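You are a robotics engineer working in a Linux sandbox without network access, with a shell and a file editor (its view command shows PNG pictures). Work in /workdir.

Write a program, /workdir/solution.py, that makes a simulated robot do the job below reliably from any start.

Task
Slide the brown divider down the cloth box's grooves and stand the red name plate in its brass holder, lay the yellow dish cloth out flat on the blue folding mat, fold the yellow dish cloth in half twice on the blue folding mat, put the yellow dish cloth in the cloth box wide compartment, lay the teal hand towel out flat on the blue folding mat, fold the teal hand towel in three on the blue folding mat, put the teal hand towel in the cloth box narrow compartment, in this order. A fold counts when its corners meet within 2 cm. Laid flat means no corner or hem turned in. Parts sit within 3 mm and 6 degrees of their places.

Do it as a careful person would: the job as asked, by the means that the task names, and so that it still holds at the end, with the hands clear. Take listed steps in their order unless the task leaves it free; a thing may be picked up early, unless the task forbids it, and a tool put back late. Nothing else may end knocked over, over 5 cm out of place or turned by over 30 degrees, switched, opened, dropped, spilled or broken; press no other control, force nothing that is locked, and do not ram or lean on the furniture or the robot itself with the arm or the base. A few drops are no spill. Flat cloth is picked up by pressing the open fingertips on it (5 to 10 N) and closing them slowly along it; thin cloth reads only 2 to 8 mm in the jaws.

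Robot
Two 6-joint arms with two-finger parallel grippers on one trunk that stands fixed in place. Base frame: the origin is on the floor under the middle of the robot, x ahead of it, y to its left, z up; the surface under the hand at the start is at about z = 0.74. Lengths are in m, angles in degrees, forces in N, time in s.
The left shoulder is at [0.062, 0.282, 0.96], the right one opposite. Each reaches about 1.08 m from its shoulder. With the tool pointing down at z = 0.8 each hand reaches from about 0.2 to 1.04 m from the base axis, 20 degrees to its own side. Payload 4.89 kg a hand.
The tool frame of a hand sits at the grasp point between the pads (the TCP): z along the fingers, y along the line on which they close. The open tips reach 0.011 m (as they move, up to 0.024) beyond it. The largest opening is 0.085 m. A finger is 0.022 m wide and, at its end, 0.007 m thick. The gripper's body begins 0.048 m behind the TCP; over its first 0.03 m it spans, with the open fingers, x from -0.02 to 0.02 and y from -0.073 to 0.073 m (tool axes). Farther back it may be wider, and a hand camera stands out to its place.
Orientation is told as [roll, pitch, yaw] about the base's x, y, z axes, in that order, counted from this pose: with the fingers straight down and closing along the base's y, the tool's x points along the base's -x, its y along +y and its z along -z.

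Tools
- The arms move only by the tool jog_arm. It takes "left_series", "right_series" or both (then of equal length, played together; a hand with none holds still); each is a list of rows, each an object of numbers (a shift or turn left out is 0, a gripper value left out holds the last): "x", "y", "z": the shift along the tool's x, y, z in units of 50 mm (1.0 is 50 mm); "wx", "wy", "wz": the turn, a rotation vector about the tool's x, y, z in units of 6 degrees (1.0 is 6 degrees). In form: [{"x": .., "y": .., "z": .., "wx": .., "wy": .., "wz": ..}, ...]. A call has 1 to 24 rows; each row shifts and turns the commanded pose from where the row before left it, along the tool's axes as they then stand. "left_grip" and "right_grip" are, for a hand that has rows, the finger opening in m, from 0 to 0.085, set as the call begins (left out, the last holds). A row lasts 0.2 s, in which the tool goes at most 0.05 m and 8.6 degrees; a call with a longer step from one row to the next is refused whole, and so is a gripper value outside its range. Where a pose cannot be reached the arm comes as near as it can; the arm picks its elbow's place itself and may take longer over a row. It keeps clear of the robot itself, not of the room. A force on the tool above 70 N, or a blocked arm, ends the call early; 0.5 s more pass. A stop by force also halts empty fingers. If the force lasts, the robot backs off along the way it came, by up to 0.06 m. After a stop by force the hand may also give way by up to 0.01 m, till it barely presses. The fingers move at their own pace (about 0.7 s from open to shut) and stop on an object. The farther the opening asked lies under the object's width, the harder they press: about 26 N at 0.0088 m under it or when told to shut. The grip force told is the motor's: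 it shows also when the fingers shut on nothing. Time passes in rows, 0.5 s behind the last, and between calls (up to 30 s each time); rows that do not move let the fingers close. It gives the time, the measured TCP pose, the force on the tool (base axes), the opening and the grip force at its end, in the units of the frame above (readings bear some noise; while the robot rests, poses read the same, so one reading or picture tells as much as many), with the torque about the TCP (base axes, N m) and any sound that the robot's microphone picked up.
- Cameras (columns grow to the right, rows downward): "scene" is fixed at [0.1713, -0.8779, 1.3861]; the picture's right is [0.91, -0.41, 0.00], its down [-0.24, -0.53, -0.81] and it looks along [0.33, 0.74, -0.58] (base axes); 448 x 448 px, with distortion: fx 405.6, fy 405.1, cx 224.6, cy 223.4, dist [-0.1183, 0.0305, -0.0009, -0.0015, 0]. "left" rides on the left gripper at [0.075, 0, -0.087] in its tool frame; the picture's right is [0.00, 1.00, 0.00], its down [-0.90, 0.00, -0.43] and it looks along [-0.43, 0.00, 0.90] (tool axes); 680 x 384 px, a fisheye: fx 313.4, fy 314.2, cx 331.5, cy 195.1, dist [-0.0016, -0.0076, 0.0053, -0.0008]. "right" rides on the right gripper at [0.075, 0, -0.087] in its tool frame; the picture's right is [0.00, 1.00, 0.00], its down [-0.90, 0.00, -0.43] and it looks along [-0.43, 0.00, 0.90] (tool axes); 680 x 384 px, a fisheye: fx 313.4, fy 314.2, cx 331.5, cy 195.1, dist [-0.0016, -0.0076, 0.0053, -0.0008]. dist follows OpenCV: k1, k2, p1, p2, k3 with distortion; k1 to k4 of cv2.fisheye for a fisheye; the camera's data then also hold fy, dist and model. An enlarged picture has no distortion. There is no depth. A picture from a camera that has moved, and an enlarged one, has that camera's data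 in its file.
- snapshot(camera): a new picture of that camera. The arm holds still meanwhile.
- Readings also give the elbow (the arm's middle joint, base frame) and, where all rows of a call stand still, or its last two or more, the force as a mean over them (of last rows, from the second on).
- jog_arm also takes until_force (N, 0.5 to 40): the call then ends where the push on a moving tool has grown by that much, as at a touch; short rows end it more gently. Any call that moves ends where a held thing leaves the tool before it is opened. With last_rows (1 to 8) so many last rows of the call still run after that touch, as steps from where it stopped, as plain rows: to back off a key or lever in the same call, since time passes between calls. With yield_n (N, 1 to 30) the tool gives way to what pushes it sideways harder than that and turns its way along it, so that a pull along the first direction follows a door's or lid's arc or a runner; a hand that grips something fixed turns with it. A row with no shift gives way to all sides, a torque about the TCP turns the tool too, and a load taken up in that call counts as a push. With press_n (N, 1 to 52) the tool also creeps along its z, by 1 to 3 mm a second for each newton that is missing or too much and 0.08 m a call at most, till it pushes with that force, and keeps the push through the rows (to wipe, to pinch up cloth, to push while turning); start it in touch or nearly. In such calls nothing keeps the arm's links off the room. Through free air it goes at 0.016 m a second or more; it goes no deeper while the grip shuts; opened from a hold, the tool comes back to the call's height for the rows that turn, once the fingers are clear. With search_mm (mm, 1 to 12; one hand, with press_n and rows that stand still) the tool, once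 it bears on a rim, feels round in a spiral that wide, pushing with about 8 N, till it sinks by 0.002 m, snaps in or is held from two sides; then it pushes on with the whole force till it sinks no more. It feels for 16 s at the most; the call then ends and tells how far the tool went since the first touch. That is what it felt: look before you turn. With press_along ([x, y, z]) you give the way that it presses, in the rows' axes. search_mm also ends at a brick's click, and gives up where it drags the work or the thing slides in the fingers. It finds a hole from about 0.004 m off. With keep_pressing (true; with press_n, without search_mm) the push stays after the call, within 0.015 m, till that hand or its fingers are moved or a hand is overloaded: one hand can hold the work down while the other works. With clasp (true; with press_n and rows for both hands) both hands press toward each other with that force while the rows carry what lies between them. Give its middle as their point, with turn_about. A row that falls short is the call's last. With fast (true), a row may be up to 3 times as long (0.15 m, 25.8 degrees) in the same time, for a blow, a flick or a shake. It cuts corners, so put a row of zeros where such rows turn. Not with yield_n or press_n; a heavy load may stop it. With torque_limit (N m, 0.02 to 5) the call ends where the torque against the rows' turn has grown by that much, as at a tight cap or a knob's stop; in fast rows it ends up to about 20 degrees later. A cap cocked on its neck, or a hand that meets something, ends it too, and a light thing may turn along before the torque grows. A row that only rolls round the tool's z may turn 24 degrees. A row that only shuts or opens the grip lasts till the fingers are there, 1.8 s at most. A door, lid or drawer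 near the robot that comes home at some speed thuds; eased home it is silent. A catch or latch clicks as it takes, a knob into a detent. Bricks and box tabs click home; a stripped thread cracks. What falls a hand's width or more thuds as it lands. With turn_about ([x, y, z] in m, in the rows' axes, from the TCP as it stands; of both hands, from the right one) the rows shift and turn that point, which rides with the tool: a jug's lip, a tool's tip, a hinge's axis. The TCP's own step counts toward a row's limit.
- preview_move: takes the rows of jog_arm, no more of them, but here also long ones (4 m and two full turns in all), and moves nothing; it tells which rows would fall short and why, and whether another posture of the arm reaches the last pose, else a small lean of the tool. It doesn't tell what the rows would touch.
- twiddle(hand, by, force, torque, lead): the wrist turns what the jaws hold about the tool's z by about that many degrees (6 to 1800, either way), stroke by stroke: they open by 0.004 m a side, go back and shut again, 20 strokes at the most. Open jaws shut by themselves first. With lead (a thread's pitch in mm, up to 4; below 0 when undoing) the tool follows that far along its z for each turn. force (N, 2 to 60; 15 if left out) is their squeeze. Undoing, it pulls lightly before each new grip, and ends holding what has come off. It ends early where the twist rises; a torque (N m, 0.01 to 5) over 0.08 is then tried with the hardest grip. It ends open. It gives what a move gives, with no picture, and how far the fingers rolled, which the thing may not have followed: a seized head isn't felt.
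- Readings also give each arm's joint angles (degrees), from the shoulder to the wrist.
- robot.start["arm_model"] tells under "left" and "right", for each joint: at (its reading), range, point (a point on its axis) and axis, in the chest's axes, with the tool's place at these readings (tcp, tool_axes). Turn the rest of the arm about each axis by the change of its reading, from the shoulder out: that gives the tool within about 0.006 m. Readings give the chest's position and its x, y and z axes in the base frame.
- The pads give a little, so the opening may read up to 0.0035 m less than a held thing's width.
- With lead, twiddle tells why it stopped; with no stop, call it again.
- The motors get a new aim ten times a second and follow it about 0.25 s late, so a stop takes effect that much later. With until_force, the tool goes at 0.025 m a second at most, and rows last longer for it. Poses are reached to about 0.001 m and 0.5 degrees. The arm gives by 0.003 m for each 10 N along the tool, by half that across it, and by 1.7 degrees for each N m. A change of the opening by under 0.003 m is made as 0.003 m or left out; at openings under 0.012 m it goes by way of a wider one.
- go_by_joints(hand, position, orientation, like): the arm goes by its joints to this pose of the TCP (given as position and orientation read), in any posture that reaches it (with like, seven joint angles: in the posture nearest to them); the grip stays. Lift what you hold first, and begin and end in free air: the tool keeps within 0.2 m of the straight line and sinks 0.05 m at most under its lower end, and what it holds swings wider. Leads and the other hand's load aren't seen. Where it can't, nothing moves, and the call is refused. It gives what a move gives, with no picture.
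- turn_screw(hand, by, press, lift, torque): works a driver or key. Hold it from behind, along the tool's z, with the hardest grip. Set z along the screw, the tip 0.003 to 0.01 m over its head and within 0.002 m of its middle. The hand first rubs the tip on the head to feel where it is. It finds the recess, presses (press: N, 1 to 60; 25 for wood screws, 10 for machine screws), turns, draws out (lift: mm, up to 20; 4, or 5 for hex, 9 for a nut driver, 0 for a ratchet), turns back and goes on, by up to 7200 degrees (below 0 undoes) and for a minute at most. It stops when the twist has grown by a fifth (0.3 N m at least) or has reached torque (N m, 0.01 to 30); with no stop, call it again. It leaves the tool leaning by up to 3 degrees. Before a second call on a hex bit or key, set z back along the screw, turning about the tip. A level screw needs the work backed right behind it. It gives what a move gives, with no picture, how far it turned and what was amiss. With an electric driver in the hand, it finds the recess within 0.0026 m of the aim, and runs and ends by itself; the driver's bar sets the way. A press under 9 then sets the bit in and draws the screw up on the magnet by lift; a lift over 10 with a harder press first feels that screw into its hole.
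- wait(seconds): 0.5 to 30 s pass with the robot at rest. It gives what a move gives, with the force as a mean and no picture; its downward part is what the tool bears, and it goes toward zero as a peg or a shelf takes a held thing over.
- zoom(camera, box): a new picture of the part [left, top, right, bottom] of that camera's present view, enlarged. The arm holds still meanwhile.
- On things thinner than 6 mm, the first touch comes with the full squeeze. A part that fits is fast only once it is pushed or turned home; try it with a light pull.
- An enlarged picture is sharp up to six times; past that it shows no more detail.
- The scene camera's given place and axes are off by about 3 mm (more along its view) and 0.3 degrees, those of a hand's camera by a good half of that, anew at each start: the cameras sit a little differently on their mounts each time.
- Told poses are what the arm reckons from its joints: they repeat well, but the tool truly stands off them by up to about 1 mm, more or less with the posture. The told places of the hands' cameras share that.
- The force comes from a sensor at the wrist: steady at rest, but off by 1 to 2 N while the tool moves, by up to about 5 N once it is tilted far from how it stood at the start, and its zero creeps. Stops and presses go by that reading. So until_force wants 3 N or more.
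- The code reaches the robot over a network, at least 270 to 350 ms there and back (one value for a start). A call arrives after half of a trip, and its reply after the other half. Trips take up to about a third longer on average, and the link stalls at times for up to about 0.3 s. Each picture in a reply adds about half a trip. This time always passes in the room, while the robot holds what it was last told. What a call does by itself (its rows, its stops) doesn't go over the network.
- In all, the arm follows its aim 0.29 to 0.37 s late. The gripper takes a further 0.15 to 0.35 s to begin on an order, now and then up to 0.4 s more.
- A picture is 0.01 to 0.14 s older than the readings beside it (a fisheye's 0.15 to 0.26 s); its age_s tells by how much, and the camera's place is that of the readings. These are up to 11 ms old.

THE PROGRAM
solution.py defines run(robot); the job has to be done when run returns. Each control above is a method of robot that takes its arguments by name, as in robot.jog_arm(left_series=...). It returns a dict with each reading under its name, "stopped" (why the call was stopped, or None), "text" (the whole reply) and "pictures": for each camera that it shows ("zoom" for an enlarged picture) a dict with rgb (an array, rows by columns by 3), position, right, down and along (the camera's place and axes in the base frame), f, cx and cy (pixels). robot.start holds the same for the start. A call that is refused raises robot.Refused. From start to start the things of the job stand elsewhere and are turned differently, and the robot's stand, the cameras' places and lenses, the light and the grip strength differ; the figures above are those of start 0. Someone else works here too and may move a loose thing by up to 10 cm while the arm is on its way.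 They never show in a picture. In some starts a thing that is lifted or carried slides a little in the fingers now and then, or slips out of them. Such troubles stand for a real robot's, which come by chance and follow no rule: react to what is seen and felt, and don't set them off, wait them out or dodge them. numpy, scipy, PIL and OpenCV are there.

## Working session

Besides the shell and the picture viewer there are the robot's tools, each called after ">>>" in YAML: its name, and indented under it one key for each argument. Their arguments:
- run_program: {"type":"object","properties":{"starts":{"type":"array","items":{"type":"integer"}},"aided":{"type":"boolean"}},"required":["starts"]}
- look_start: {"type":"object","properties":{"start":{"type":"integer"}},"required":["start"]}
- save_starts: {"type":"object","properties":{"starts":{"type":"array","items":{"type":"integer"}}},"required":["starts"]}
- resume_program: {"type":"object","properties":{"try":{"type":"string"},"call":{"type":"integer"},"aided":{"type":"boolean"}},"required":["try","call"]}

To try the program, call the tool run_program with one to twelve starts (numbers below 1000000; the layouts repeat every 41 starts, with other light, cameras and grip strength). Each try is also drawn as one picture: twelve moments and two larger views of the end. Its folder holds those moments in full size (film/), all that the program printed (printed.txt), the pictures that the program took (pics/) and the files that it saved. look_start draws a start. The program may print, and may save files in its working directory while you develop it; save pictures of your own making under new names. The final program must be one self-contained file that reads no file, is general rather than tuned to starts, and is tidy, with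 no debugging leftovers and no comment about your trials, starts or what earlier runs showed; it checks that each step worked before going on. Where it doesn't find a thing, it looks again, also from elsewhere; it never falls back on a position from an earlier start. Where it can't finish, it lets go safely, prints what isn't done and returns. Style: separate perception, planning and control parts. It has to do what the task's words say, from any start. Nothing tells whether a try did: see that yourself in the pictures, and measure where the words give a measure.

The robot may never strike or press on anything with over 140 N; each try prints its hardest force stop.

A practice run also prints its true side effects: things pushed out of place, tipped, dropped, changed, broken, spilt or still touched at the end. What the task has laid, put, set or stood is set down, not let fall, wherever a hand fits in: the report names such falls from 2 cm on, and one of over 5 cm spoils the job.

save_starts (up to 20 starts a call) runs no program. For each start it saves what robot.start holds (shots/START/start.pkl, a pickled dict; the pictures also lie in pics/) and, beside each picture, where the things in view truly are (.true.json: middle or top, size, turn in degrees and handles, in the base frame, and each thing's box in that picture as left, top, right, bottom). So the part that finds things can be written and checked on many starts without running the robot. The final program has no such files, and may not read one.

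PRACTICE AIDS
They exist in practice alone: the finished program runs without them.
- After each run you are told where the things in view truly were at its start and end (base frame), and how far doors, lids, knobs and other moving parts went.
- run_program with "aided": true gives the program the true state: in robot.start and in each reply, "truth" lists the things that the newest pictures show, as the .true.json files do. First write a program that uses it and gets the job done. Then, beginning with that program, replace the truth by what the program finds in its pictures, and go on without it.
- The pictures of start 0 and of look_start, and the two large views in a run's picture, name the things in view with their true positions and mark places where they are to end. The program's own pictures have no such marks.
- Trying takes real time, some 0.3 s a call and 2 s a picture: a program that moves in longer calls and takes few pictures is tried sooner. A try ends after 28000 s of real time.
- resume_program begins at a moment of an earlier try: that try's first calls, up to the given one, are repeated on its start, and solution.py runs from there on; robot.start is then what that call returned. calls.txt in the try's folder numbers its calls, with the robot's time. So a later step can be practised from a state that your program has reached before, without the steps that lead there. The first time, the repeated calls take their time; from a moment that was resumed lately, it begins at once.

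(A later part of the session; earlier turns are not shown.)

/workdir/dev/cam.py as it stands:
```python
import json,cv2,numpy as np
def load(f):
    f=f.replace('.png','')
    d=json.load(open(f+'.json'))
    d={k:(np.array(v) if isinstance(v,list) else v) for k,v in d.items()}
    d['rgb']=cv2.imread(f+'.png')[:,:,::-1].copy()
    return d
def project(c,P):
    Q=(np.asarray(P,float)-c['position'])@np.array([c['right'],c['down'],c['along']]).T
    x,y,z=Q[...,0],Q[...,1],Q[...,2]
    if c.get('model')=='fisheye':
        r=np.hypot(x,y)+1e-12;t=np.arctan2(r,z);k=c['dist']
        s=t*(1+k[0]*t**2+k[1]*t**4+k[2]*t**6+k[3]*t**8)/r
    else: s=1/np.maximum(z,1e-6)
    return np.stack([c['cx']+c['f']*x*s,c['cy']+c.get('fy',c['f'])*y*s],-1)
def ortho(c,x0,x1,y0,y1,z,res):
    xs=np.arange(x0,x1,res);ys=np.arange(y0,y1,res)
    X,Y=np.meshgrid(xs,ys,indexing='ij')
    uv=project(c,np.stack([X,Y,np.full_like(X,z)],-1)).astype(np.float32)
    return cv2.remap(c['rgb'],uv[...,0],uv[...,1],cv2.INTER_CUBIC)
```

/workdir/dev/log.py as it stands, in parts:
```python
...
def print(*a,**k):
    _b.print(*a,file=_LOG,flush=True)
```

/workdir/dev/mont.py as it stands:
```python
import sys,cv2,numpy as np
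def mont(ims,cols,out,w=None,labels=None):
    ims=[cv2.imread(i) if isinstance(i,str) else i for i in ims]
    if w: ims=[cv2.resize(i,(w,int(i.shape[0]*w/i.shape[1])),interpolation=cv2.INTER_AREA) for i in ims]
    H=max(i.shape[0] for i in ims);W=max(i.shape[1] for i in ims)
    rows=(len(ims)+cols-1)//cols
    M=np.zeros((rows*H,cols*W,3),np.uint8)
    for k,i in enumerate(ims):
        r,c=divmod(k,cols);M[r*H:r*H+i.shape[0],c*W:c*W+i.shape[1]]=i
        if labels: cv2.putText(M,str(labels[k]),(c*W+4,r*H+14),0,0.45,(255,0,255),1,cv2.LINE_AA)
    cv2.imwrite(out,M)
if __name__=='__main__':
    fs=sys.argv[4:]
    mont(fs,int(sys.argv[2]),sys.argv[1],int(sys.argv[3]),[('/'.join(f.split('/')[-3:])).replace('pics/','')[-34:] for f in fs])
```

View /tmp/m.png

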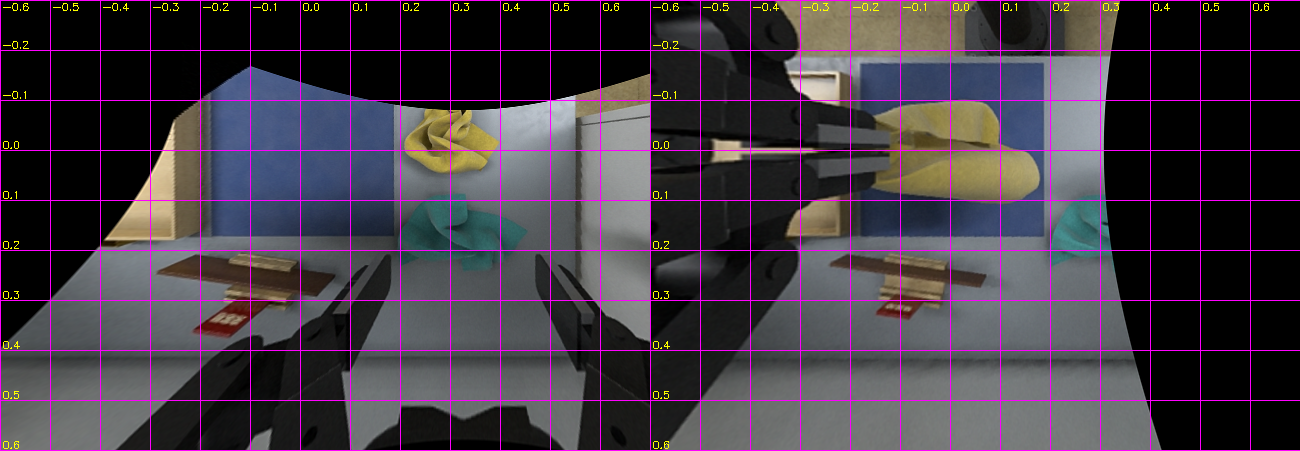

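>>> run_program:
  starts: [1,4,6,11,14,32]
  aided: true

```text
start 1: the program ran to its end; ended at 63 s after 26 calls; force stops 0; side effects: none; picture: runs/008_start1/film.png
truly, at the start (base frame, m): brown divider middle [0.774, -0.19, 0.768], turned -85.0 degrees; red name plate middle [0.833, -0.185, 0.781], turned -85.0 degrees; yellow dish cloth middle [0.484, 0.157, 0.757], its own corners [[0.466, 0.166, 0.741], [0.444, 0.1, 0.743], [0.569, 0.157, 0.741], [0.481, 0.259, 0.741]], 23% lying open; blue folding mat top [0.52, -0.13, 0.742], turned -90.0 degrees; cloth box wide compartment top [0.587, -0.48, 0.746], turned -90.0 degrees; teal hand towel middle [0.7, 0.173, 0.756], its own corners [[0.721, 0.269, 0.759], [0.763, 0.196, 0.741], [0.786, 0.088, 0.741], [0.601, 0.127, 0.742]], 38% lying open; cloth box narrow compartment top [0.433, -0.48, 0.746], turned -90.0 degrees; cloth box middle [0.535, -0.48, 0.758], turned -90.0 degrees; slotted rest middle [0.804, -0.187, 0.749], turned -85.0 degrees
truly, at the end (base frame, m): brown divider middle [0.774, -0.19, 0.768], turned -85.0 degrees; red name plate middle [0.833, -0.185, 0.781], turned -85.0 degrees; yellow dish cloth middle [0.427, 0.016, 0.759], its own corners [[0.386, -0.013, 0.743], [0.449, -0.071, 0.747], [0.447, -0.042, 0.761], [0.411, 0.057, 0.743]], 21% lying open; blue folding mat top [0.52, -0.13, 0.742], turned -90.0 degrees; cloth box wide compartment top [0.587, -0.48, 0.746], turned -90.0 degrees; teal hand towel middle [0.601, -0.028, 0.756], its own corners [[0.612, -0.098, 0.743], [0.624, -0.117, 0.76], [0.628, 0.011, 0.754], [0.606, -0.102, 0.767]], 28% lying open; cloth box narrow compartment top [0.433, -0.48, 0.746], turned -90.0 degrees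; cloth box middle [0.535, -0.48, 0.758], turned -90.0 degrees; slotted rest middle [0.804, -0.187, 0.749], turned -85.0 degrees

start 4: the program ran to its end; ended at 61 s after 26 calls; force stops 0; side effects: none; picture: runs/008_start4/film.png
truly, at the start (base frame, m): brown divider middle [0.798, -0.131, 0.768], turned -82.0 degrees; red name plate middle [0.857, -0.123, 0.781], turned -82.0 degrees; yellow dish cloth middle [0.527, 0.236, 0.76], its own corners [[0.515, 0.248, 0.741], [0.494, 0.167, 0.745], [0.604, 0.223, 0.741], [0.523, 0.333, 0.741]], 21% lying open; blue folding mat top [0.57, -0.03, 0.742], turned -90.0 degrees; cloth box wide compartment top [0.637, -0.38, 0.746], turned -90.0 degrees; teal hand towel middle [0.749, 0.27, 0.755], its own corners [[0.778, 0.363, 0.764], [0.818, 0.284, 0.741], [0.819, 0.158, 0.744], [0.644, 0.248, 0.741]], 41% lying open; cloth box narrow compartment top [0.483, -0.38, 0.746], turned -90.0 degrees; cloth box middle [0.585, -0.38, 0.758], turned -90.0 degrees; slotted rest middle [0.828, -0.127, 0.749], turned -82.0 degrees
truly, at the end (base frame, m): brown divider middle [0.798, -0.131, 0.768], turned -82.0 degrees; red name plate middle [0.857, -0.123, 0.781], turned -82.0 degrees; yellow dish cloth middle [0.476, 0.077, 0.756], its own corners [[0.437, -0.061, 0.747], [0.474, 0.013, 0.743], [0.507, 0.053, 0.747], [0.524, 0.011, 0.745]], 25% lying open; blue folding mat top [0.57, -0.03, 0.742], turned -90.0 degrees; cloth box wide compartment top [0.637, -0.38, 0.746], turned -90.0 degrees; teal hand towel middle [0.757, 0.265, 0.753], its own corners [[0.78, 0.36, 0.766], [0.824, 0.288, 0.741], [0.833, 0.153, 0.745], [0.651, 0.229, 0.741]], 41% lying open; cloth box narrow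 compartment top [0.483, -0.38, 0.746], turned -90.0 degrees; cloth box middle [0.585, -0.38, 0.758], turned -90.0 degrees; slotted rest middle [0.828, -0.127, 0.749], turned -82.0 degrees

start 6: the program ran to its end; ended at 62 s after 26 calls; force stops 0; side effects: none; picture: runs/008_start6/film.png
truly, at the start (base frame, m): brown divider middle [0.74, 0.042, 0.768], turned -84.0 degrees; red name plate middle [0.799, 0.048, 0.781], turned -84.0 degrees; yellow dish cloth middle [0.456, 0.366, 0.758], its own corners [[0.431, 0.367, 0.741], [0.398, 0.309, 0.744], [0.526, 0.342, 0.741], [0.437, 0.468, 0.741]], 28% lying open; blue folding mat top [0.52, 0.02, 0.742], turned -90.0 degrees; cloth box wide compartment top [0.587, -0.33, 0.746], turned -90.0 degrees; teal hand towel middle [0.69, 0.371, 0.754], its own corners [[0.748, 0.451, 0.75], [0.767, 0.38, 0.741], [0.745, 0.255, 0.751], [0.575, 0.345, 0.741]], 39% lying open; cloth box narrow compartment top [0.433, -0.33, 0.746], turned -90.0 degrees; cloth box middle [0.535, -0.33, 0.758], turned -90.0 degrees; slotted rest middle [0.77, 0.045, 0.749], turned -84.0 degrees
truly, at the end (base frame, m): brown divider middle [0.74, 0.042, 0.768], turned -84.0 degrees; red name plate middle [0.799, 0.048, 0.781], turned -84.0 degrees; yellow dish cloth middle [0.448, 0.072, 0.755], its own corners [[0.396, -0.07, 0.743], [0.443, 0.019, 0.775], [0.369, 0.125, 0.748], [0.475, 0.006, 0.748]], 32% lying open; blue folding mat top [0.52, 0.02, 0.742], turned -90.0 degrees; cloth box wide compartment top [0.587, -0.33, 0.746], turned -90.0 degrees; teal hand towel middle [0.602, 0.126, 0.754], its own corners [[0.591, 0.038, 0.745], [0.585, 0.057, 0.749], [0.622, 0.145, 0.753], [0.558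, 0.06, 0.743]], 26% lying open; cloth box narrow compartment top [0.433, -0.33, 0.746], turned -90.0 degrees; cloth box middle [0.535, -0.33, 0.758], turned -90.0 degrees; slotted rest middle [0.77, 0.045, 0.749], turned -84.0 degrees

start 11: the program ran to its end; ended at 64 s after 26 calls; force stops 0; side effects: none; picture: runs/008_start11/film.png
truly, at the start (base frame, m): brown divider middle [0.748, -0.207, 0.768], turned -78.0 degrees; red name plate middle [0.806, -0.194, 0.781], turned -78.0 degrees; yellow dish cloth middle [0.46, 0.256, 0.76], its own corners [[0.436, 0.268, 0.741], [0.45, 0.186, 0.751], [0.528, 0.235, 0.741], [0.434, 0.342, 0.741]], 24% lying open; blue folding mat top [0.52, -0.08, 0.742], turned -90.0 degrees; cloth box wide compartment top [0.588, -0.43, 0.746], turned -90.0 degrees; teal hand towel middle [0.665, 0.227, 0.752], its own corners [[0.716, 0.356, 0.741], [0.744, 0.214, 0.741], [0.709, 0.107, 0.743], [0.533, 0.205, 0.743]], 51% lying open; cloth box narrow compartment top [0.434, -0.43, 0.746], turned -90.0 degrees; cloth box middle [0.535, -0.43, 0.758], turned -90.0 degrees; slotted rest middle [0.777, -0.2, 0.749], turned -78.0 degrees
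truly, at the end (base frame, m): brown divider middle [0.748, -0.207, 0.768], turned -78.0 degrees; red name plate middle [0.806, -0.194, 0.781], turned -78.0 degrees; yellow dish cloth middle [0.448, 0.076, 0.759], its own corners [[0.423, 0.086, 0.743], [0.432, 0.006, 0.743], [0.423, -0.027, 0.748], [0.449, 0.045, 0.743]], 21% lying open; blue folding mat top [0.52, -0.08, 0.742], turned -90.0 degrees; cloth box wide compartment top [0.588, -0.43, 0.746], turned -90.0 degrees; teal hand towel middle [0.616, 0.006, 0.757], its own corners [[0.648, -0.059, 0.749], [0.596, -0.06, 0.743], [0.593, 0.041, 0.754], [0.572, -0.032, 0.75]], 28% lying open; cloth box narrow compartment top [0.434, -0.43, 0.746], turned -90.0 degrees; cloth box middle [0.535, -0.43, 0.758], turned -90.0 degrees; slotted rest middle [0.777, -0.2, 0.749], turned -78.0 degrees

start 14: the program ran to its end; ended at 59 s after 26 calls; force stops 0; side effects: none; picture: runs/008_start14/film.png
truly, at the start (base frame, m): brown divider middle [0.807, -0.002, 0.768], turned -88.0 degrees; red name plate middle [0.867, 0.0, 0.781], turned -88.0 degrees; yellow dish cloth middle [0.498, 0.352, 0.758], its own corners [[0.472, 0.369, 0.741], [0.444, 0.296, 0.746], [0.561, 0.341, 0.741], [0.466, 0.441, 0.741]], 26% lying open; blue folding mat top [0.57, 0.02, 0.742], turned -90.0 degrees; cloth box wide compartment top [0.637, -0.33, 0.746], turned -90.0 degrees; teal hand towel middle [0.74, 0.325, 0.754], its own corners [[0.782, 0.411, 0.759], [0.808, 0.333, 0.744], [0.782, 0.207, 0.741], [0.646, 0.305, 0.741]], 35% lying open; cloth box narrow compartment top [0.483, -0.33, 0.746], turned -90.0 degrees; cloth box middle [0.585, -0.33, 0.758], turned -90.0 degrees; slotted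 rest middle [0.837, -0.001, 0.749], turned -88.0 degrees; broom cupboard door middle [0.509, 0.85, 1.015], turned to 0.0 degrees (shut 0.0, open 108.0)
truly, at the end (base frame, m): brown divider middle [0.807, -0.002, 0.768], turned -88.0 degrees; red name plate middle [0.867, 0.0, 0.781], turned -88.0 degrees; yellow dish cloth middle [0.469, 0.127, 0.755], its own corners [[0.475, 0.036, 0.743], [0.467, 0.047, 0.774], [0.491, 0.136, 0.744], [0.518, 0.041, 0.745]], 23% lying open; blue folding mat top [0.57, 0.02, 0.742], turned -90.0 degrees; cloth box wide compartment top [0.637, -0.33, 0.746], turned -90.0 degrees; teal hand towel middle [0.663, 0.119, 0.756], its own corners [[0.59, 0.007, 0.743], [0.664, 0.088, 0.743], [0.629, 0.127, 0.755], [0.691, 0.068, 0.753]], 27% lying open; cloth box narrow compartment top [0.483, -0.33, 0.746], turned -90.0 degrees; cloth box middle [0.585, -0.33, 0.758], turned -90.0 degrees; slotted rest middle [0.837, -0.001, 0.749], turned -88.0 degrees
truly, parts that move: broom cupboard door turns from 0 (shut) to 108 (open) degrees: 0 at the start, 0 to 0 on the way, 0 at the end

start 32: the program ran to its end; ended at 60 s after 26 calls; force stops 0; side effects: none; picture: runs/008_start32/film.png
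truly, at the start (base frame, m): brown divider middle [0.81, -0.123, 0.768], turned -80.0 degrees; red name plate middle [0.869, -0.112, 0.781], turned -80.0 degrees; yellow dish cloth middle [0.478, 0.2, 0.759], its own corners [[0.465, 0.202, 0.741], [0.466, 0.139, 0.741], [0.564, 0.177, 0.741], [0.455, 0.29, 0.741]], 20% lying open; blue folding mat top [0.57, -0.08, 0.742], turned -90.0 degrees; cloth box wide compartment top [0.638, -0.43, 0.746], turned -90.0 degrees; teal hand towel middle [0.707, 0.198, 0.753], its own corners [[0.787, 0.307, 0.741], [0.783, 0.166, 0.741], [0.716, 0.068, 0.745], [0.572, 0.213, 0.741]], 50% lying open; cloth box narrow compartment top [0.484, -0.43, 0.746], turned -90.0 degrees; cloth box middle [0.585, -0.43, 0.758], turned -90.0 degrees
truly, at the end (base frame, m): brown divider middle [0.81, -0.123, 0.768], turned -80.0 degrees; red name plate middle [0.869, -0.112, 0.781], turned -80.0 degrees; yellow dish cloth middle [0.466, 0.009, 0.755], its own corners [[0.434, -0.141, 0.743], [0.476, -0.081, 0.749], [0.532, 0.04, 0.743], [0.495, -0.011, 0.743]], 27% lying open; blue folding mat top [0.57, -0.08, 0.742], turned -90.0 degrees; cloth box wide compartment top [0.638, -0.43, 0.746], turned -90.0 degrees; teal hand towel middle [0.682, 0.015, 0.756], its own corners [[0.679, -0.133, 0.743], [0.703, -0.021, 0.743], [0.622, 0.054, 0.747], [0.649, -0.025, 0.756]], 35% lying open; cloth box narrow compartment top [0.484, -0.43, 0.746], turned -90.0 degrees; cloth box middle [0.585, -0.43, 0.758], turned -90.0 degrees; slotted rest middle [0.839, -0.117, 0.749], turned -80.0 degrees
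```

```bash
cd /workdir; ls runs/008_start1; tail -qn1 runs/008_start*/log.txt; grep -h "jog 6 " runs/008_start*/log.txt | grep -v '0.0851' | cut -c1-130 | head -20; cat > /tmp/a.py <<'E'
import sys,glob,time;sys.path.insert(0,'dev')
from cam import *
from mont import mont
import json
ims=[]
for s in (1,11,14,32):
    fs=sorted(glob.glob(f'runs/008_start{s}/pics/*zoom.png'))
    cs=[load(f) for f in fs]
    m=cs[1]['position'][:2]+np.array([-0.004,0])
    r=0.0008
    bx=(m[0]-0.18,m[0]+0.18,m[1]-0.15,m[1]+0.21)
    t=time.time()
    zs=0.742+np.arange(-0.006,0.06,0.001)
    xs=np.arange(bx[0],bx[1],r);ys=np.arange(bx[2],bx[3],r)
    X,Y=np.meshgrid(xs,ys,indexing='ij')
    G=[]
    for c in cs:
        g=np.log(c['rgb'].astype(np.float32).sum(2)+20)
        g=cv2.GaussianBlur(g,(0,0),0.8)-cv2.GaussianBlur(g,(0,0),2.5)
        g=g/np.sqrt(cv2.GaussianBlur(g*g,(0,0),3)+1e-6)
        G.append(g)
    S=[]
    for z in zs:
        W=[]
        for c,g in zip(cs,G):
            uv=project(c,np.stack([X,Y,np.full_like(X,z)],-1)).astype(np.float32)
            W.append(cv2.remap(g,uv[...,0],uv[...,1],cv2.INTER_LINEAR))
        S.append(cv2.GaussianBlur(W[0]*W[1]+W[1]*W[2]+W[0]*W[2],(0,0),4)/3)
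    S=np.array(S);H=zs[S.argmax(0)]-0.742
    print(s,time.time()-t,np.median(S.max(0)))
    ims.append(ortho(cs[1],*bx,0.745,r)[:,:,::-1])
    ims.append(cv2.applyColorMap(np.clip((H+0.006)/0.05*255,0,255).astype(np.uint8),cv2.COLORMAP_TURBO))
mont(ims,4,'/tmp/m.png')
E
python3 /tmp/a.py
```

```text
calls.txt
film
film.png
log.txt
pics
printed.txt
solution.py
t 130.85386633872986 1798076461.7311542
t 133.68524384498596 1798076465.4140177
t 116.18671011924744 1798076447.826834
t 118.7105393409729 1798076447.8951817
t 92.72825455665588 1798076423.192658
t 115.0819320678711 1798076446.858637
jog 6 real 9.8 sim 3.1 None [] ('left', [0.488, 0.1125, 0.771], [0.6, -0.1, -89.8], [2.3, 0.0, 6.5], 0.0077)
jog 6 real 14.8 sim 6.9 None [] ('left', [0.7439, 0.0825, 0.7661], [-0.1, -0.2, -90.3], [-2.2, 0.6, 6.2], 0.0032)
jog 6 real 22.2 sim 6.9 None [] ('left', [0.4535, 0.2103, 0.7674], [0.3, 0.0, -89.8], [-1.0, 0.4, 6.4], 0.0035)
jog 6 real 14.2 sim 7.0 None [] ('left', [0.6767, 0.1316, 0.7657], [0.4, -0.3, -90.2], [-2.5, 0.6, 5.0], 0.0029)
jog 6 real 8.6 sim 3.7 None [] ('left', [0.526, 0.2997, 0.7683], [0.4, -0.2, -89.9], [0.5, 0.1, 5.7], 0.0022)
jog 6 real 6.7 sim 2.9 None [] ('left', [0.7738, 0.231, 0.7678], [0.3, -0.1, -90.0], [-0.5, 0.9, 5.7], 0.003)
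jog 6 real 10.3 sim 4.0 None [] ('left', [0.5038, 0.153, 0.7691], [0.2, -0.2, -90.3], [0.1, -1.6, 5.2], 0.0036)
jog 6 real 1.3 sim 2.2 None [] ('left', [0.6923, 0.1019, 0.8602], [-0.1, 0.0, -89.7], [-0.6, 0.2, -0.1], 0.0403)
jog 6 real 12.0 sim 7.0 None [] ('left', [0.6925, 0.1019, 0.7679], [0.5, -0.1, -90.1], [1.4, 1.6, 6.3], 0.0033)
jog 6 real 14.9 sim 7.1 None [] ('left', [0.5486, 0.1836, 0.7689], [0.8, -0.2, -89.8], [0.8, -0.4, 6.2], 0.0067)
jog 6 real 4.4 sim 2.7 None [] ('left', [0.8057, 0.1787, 0.7657], [0.0, 0.0, -90.3], [-1.8, 0.3, 6.3], 0.0)
jog 6 real 13.4 sim 6.4 None [] ('left', [0.4705, 0.3061, 0.7679], [0.3, -0.2, -89.9], [0.7, 1.2, 6.6], 0.002)
jog 6 real 7.9 sim 4.5 None [] ('left', [0.7116, 0.2703, 0.7652], [0.3, 0.2, -89.8], [0.0, -0.3, 6.3], 0.0036)
1 3.3249852657318115 0.24576117
11 2.9385178089141846 0.21781322
14 2.290651559829712 0.2278525
32 1.9393134117126465 0.27021453
```

View /tmp/m.png

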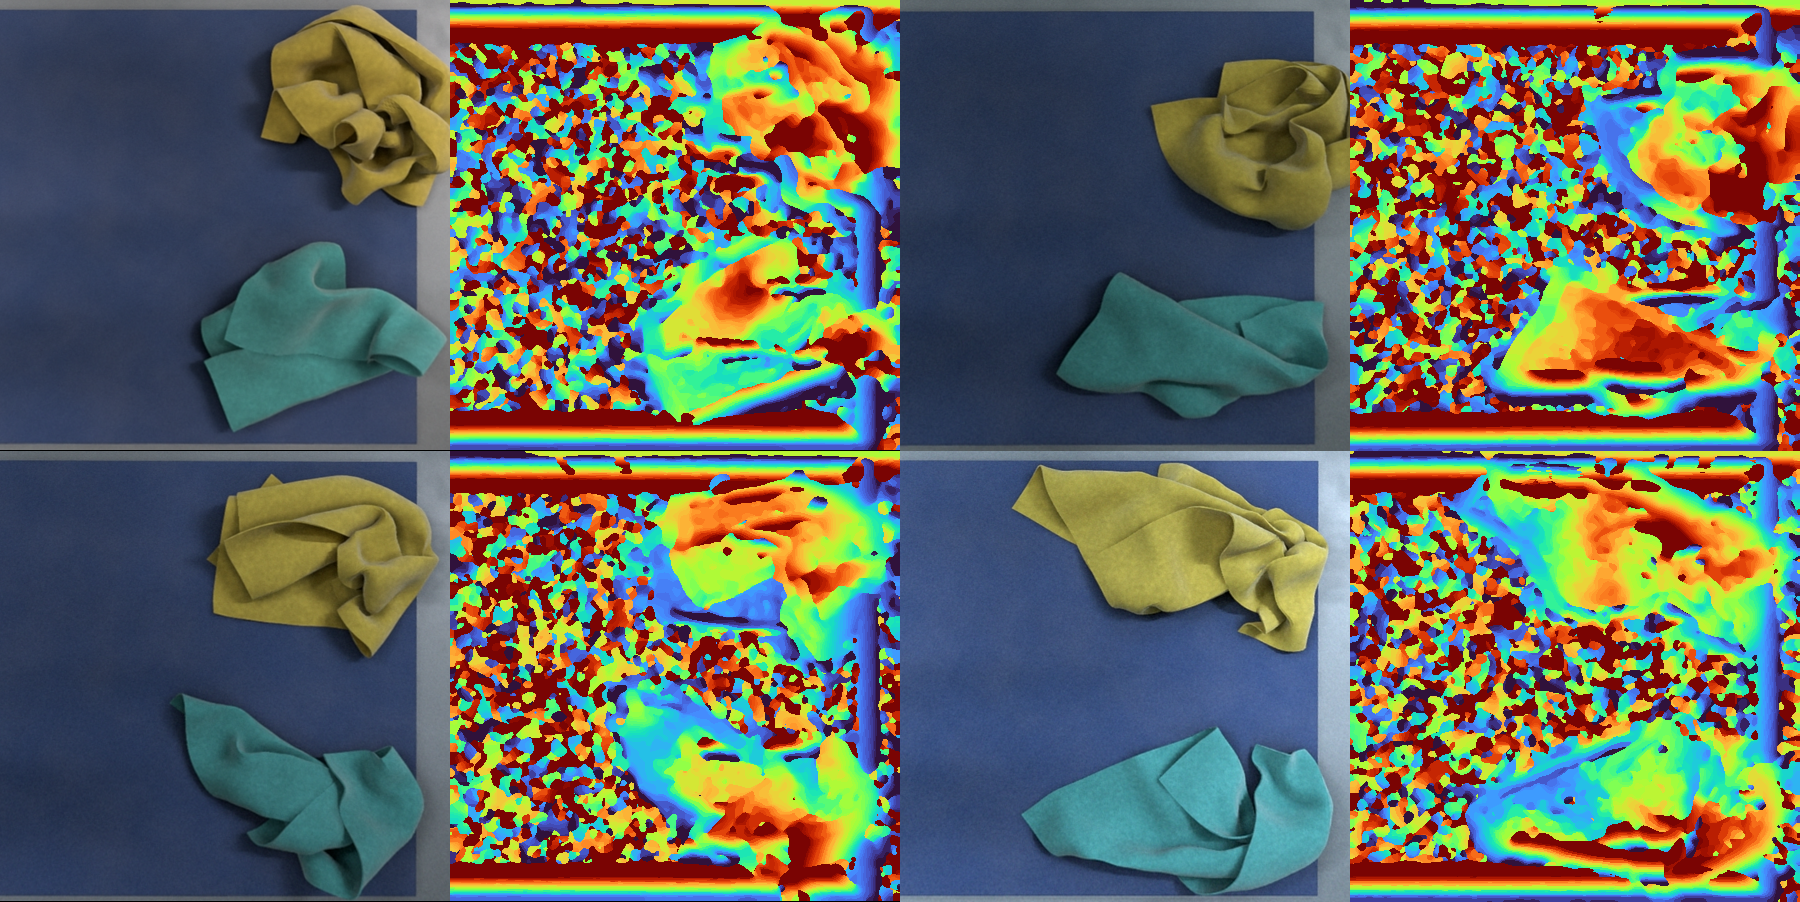

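```bash
cd /workdir && cat > /tmp/a.py <<'E'
import sys,glob,time,pickle;sys.path.insert(0,'dev')
from cam import *
import json
R={}
W=900
canvas=np.full((700,W*2,3),255,np.uint8)
cols={'table':(128,128,128),'mat':(255,0,0),'wood':(0,140,255),'yellow':(0,220,220),'teal':(160,160,0),'div':(30,60,110),'plate':(0,0,255)}
for s in range(43):
    T={}
    for c in ('scene','left','right'):
        for t in json.load(open(f'shots/{s}/pics/000_{c}.true.json'))['things']: T[t['name']]=t
    d=pickle.load(open(f'shots/{s}/start.pkl','rb'))
    m=np.array(T['blue folding mat']['top'])
    rng=np.random.default_rng(0)
    def disc(c,r): return np.array(c)+np.c_[rng.uniform(-r,r,(12,2)),np.zeros(12)]
    def bar(t,r,dz):
        a=np.radians(t['yaw']);return np.array(t['centre'])+[0,0,dz]+np.outer(rng.uniform(-r,r,12),[np.cos(a),np.sin(a),0])
    pts={'table':np.r_[disc(m+[-0.0,0.5,0],0.03),disc(m+[0,-0.55,0],0.03)],'mat':disc(m,0.12),'wood':disc(m+[0,-0.35,0],0.1),'yellow':disc(T['yellow dish cloth']['centre'],0.035),'teal':disc(T['teal hand towel']['centre'],0.03),'div':bar(T['brown divider'],0.12,0.005),'plate':bar(T['red name plate'],0.02,0.03)}
    for cam in ('left','right'):
        c=d['pictures'][cam];im=cv2.GaussianBlur(c['rgb'].astype(np.float32),(0,0),0.7)+2
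        V={}
        for k,P in pts.items():
            uv=project(c,P).round().astype(int)
            ok=(uv[:,0]>30)&(uv[:,0]<640)&(uv[:,1]>2)&((uv[:,1]<230)|((abs(uv[:,0]-332)<95)&(uv[:,1]<360)))
            v=im[uv[ok,1],uv[ok,0]]
            V[k]=np.c_[np.log(v[:,0]/v[:,1]),np.log(v[:,2]/v[:,1])]
        ref=np.median(V['mat'],0) if len(V['mat']) else None
        for k,v in V.items():
            for a,b in v:
                cv2.circle(canvas,(int(350+a*300),int(400-b*300)),1,cols[k],-1)
                if ref is not None:
                    cv2.circle(canvas,(int(W+350+(a-ref[0]-0.25)*300),int(400-(b-ref[1]+0.45)*300)),1,cols[k],-1)
            R.setdefault(k,[]).append(v)
for k,v in R.items():
    v=np.concatenate(v);print(k,np.percentile(v,[2,50,98],axis=0).T.round(2).tolist())
for o in (0,W):
  for t in np.arange(-1,1.6,0.5):
    cv2.line(canvas,(int(o+350+t*300),0),(int(o+350+t*300),700),(220,220,220));cv2.line(canvas,(0,int(400-t*300)),(2*W,int(400-t*300)),(220,220,220))
cv2.imwrite('/tmp/m.png',cv2.resize(canvas,None,fx=.7,fy=.7,interpolation=cv2.INTER_AREA))
E
python3 /tmp/a.py; python3 - <<'E'
import pickle
for s in range(0,43,4):
    d=pickle.load(open(f'/workdir/shots/{s}/start.pkl','rb'))
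    import numpy as np
    c=d['pictures']['left'];print(s,c['f'],c['cx'],c['cy'],c['rgb'].shape,(c['position']-d['left_position']).round(4),c['along'],d['left_position'],d['right_position'],d['pictures']['right']['f'])
E
```

```text
table [[-0.1, -0.02, 0.2], [-0.42, 0.01, 0.08]]
mat [[-0.29, -0.2, -0.11], [0.28, 0.36, 0.43]]
wood [[0.04, 0.13, 0.21], [-0.36, -0.28, -0.2]]
yellow [[0.04, 0.13, 0.27], [-1.27, -0.72, -0.43]]
teal [[-0.77, -0.6, -0.34], [-0.1, -0.03, 0.05]]
div [[0.17, 0.34, 0.48], [-0.45, -0.3, -0.12]]
plate [[0.87, 1.28, 1.88], [-0.54, -0.21, -0.04]]
0 313.4 331.5 195.1 (384, 680, 3) [-0.0755  0.0001  0.0862] [ 4.299e-01  2.000e-04 -9.029e-01] [0.5776, 0.2947, 1.0001] [0.5595, -0.2821, 1.0015] 313.4
4 313.4 331.5 195.1 (384, 680, 3) [-0.0747  0.0003  0.0858] [ 0.4305 -0.0016 -0.9026] [0.5884, 0.264, 1.0209] [0.6037, -0.2764, 1.0137] 313.4
8 313.4 331.5 195.1 (384, 680, 3) [-0.0749  0.0004  0.0857] [ 4.318e-01  3.000e-04 -9.020e-01] [0.5869, 0.4146, 0.9911] [0.6792, -0.2224, 0.9943] 313.4
12 313.4 331.5 195.1 (384, 680, 3) [-0.075   0.0005  0.0857] [ 4.325e-01 -6.000e-04 -9.016e-01] [0.5282, 0.1856, 1.0669] [0.5615, -0.3445, 1.0755] 313.4
16 313.4 331.5 195.1 (384, 680, 3) [-0.0752  0.0004  0.0858] [ 0.4314 -0.001  -0.9021] [0.5162, 0.2182, 1.0868] [0.5276, -0.1885, 1.0588] 313.4
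20 313.4 331.5 195.1 (384, 680, 3) [-0.0752 -0.0001  0.0862] [ 0.4307 -0.0013 -0.9025] [0.5455, 0.257, 0.997] [0.5423, -0.1408, 1.0725] 313.4
24 313.4 331.5 195.1 (384, 680, 3) [-0.0754 -0.0002  0.0859] [ 0.4284 -0.0015 -0.9036] [0.6096, 0.3414, 0.9994] [0.5841, -0.172, 1.0825] 313.4
28 313.4 331.5 195.1 (384, 680, 3) [-0.0754 -0.0001  0.086 ] [ 0.4321 -0.0013 -0.9018] [0.5752, 0.1978, 1.0235] [0.5929, -0.2519, 0.9886] 313.4
32 313.4 331.5 195.1 (384, 680, 3) [-0.0751 -0.0002  0.0856] [ 4.307e-01  5.000e-04 -9.024e-01] [0.5113, 0.2301, 1.0513] [0.566, -0.3142, 1.0843] 313.4
36 313.4 331.5 195.1 (384, 680, 3) [-0.0753 -0.0002  0.0857] [ 4.307e-01 -6.000e-04 -9.025e-01] [0.6303, 0.1424, 1.0307] [0.5023, -0.3475, 0.9796] 313.4
40 313.4 331.5 195.1 (384, 680, 3) [-0.0752 -0.0002  0.0859] [ 0.4301 -0.0013 -0.9029] [0.5757, 0.3421, 1.011] [0.6375, -0.1907, 0.9965] 313.4
```

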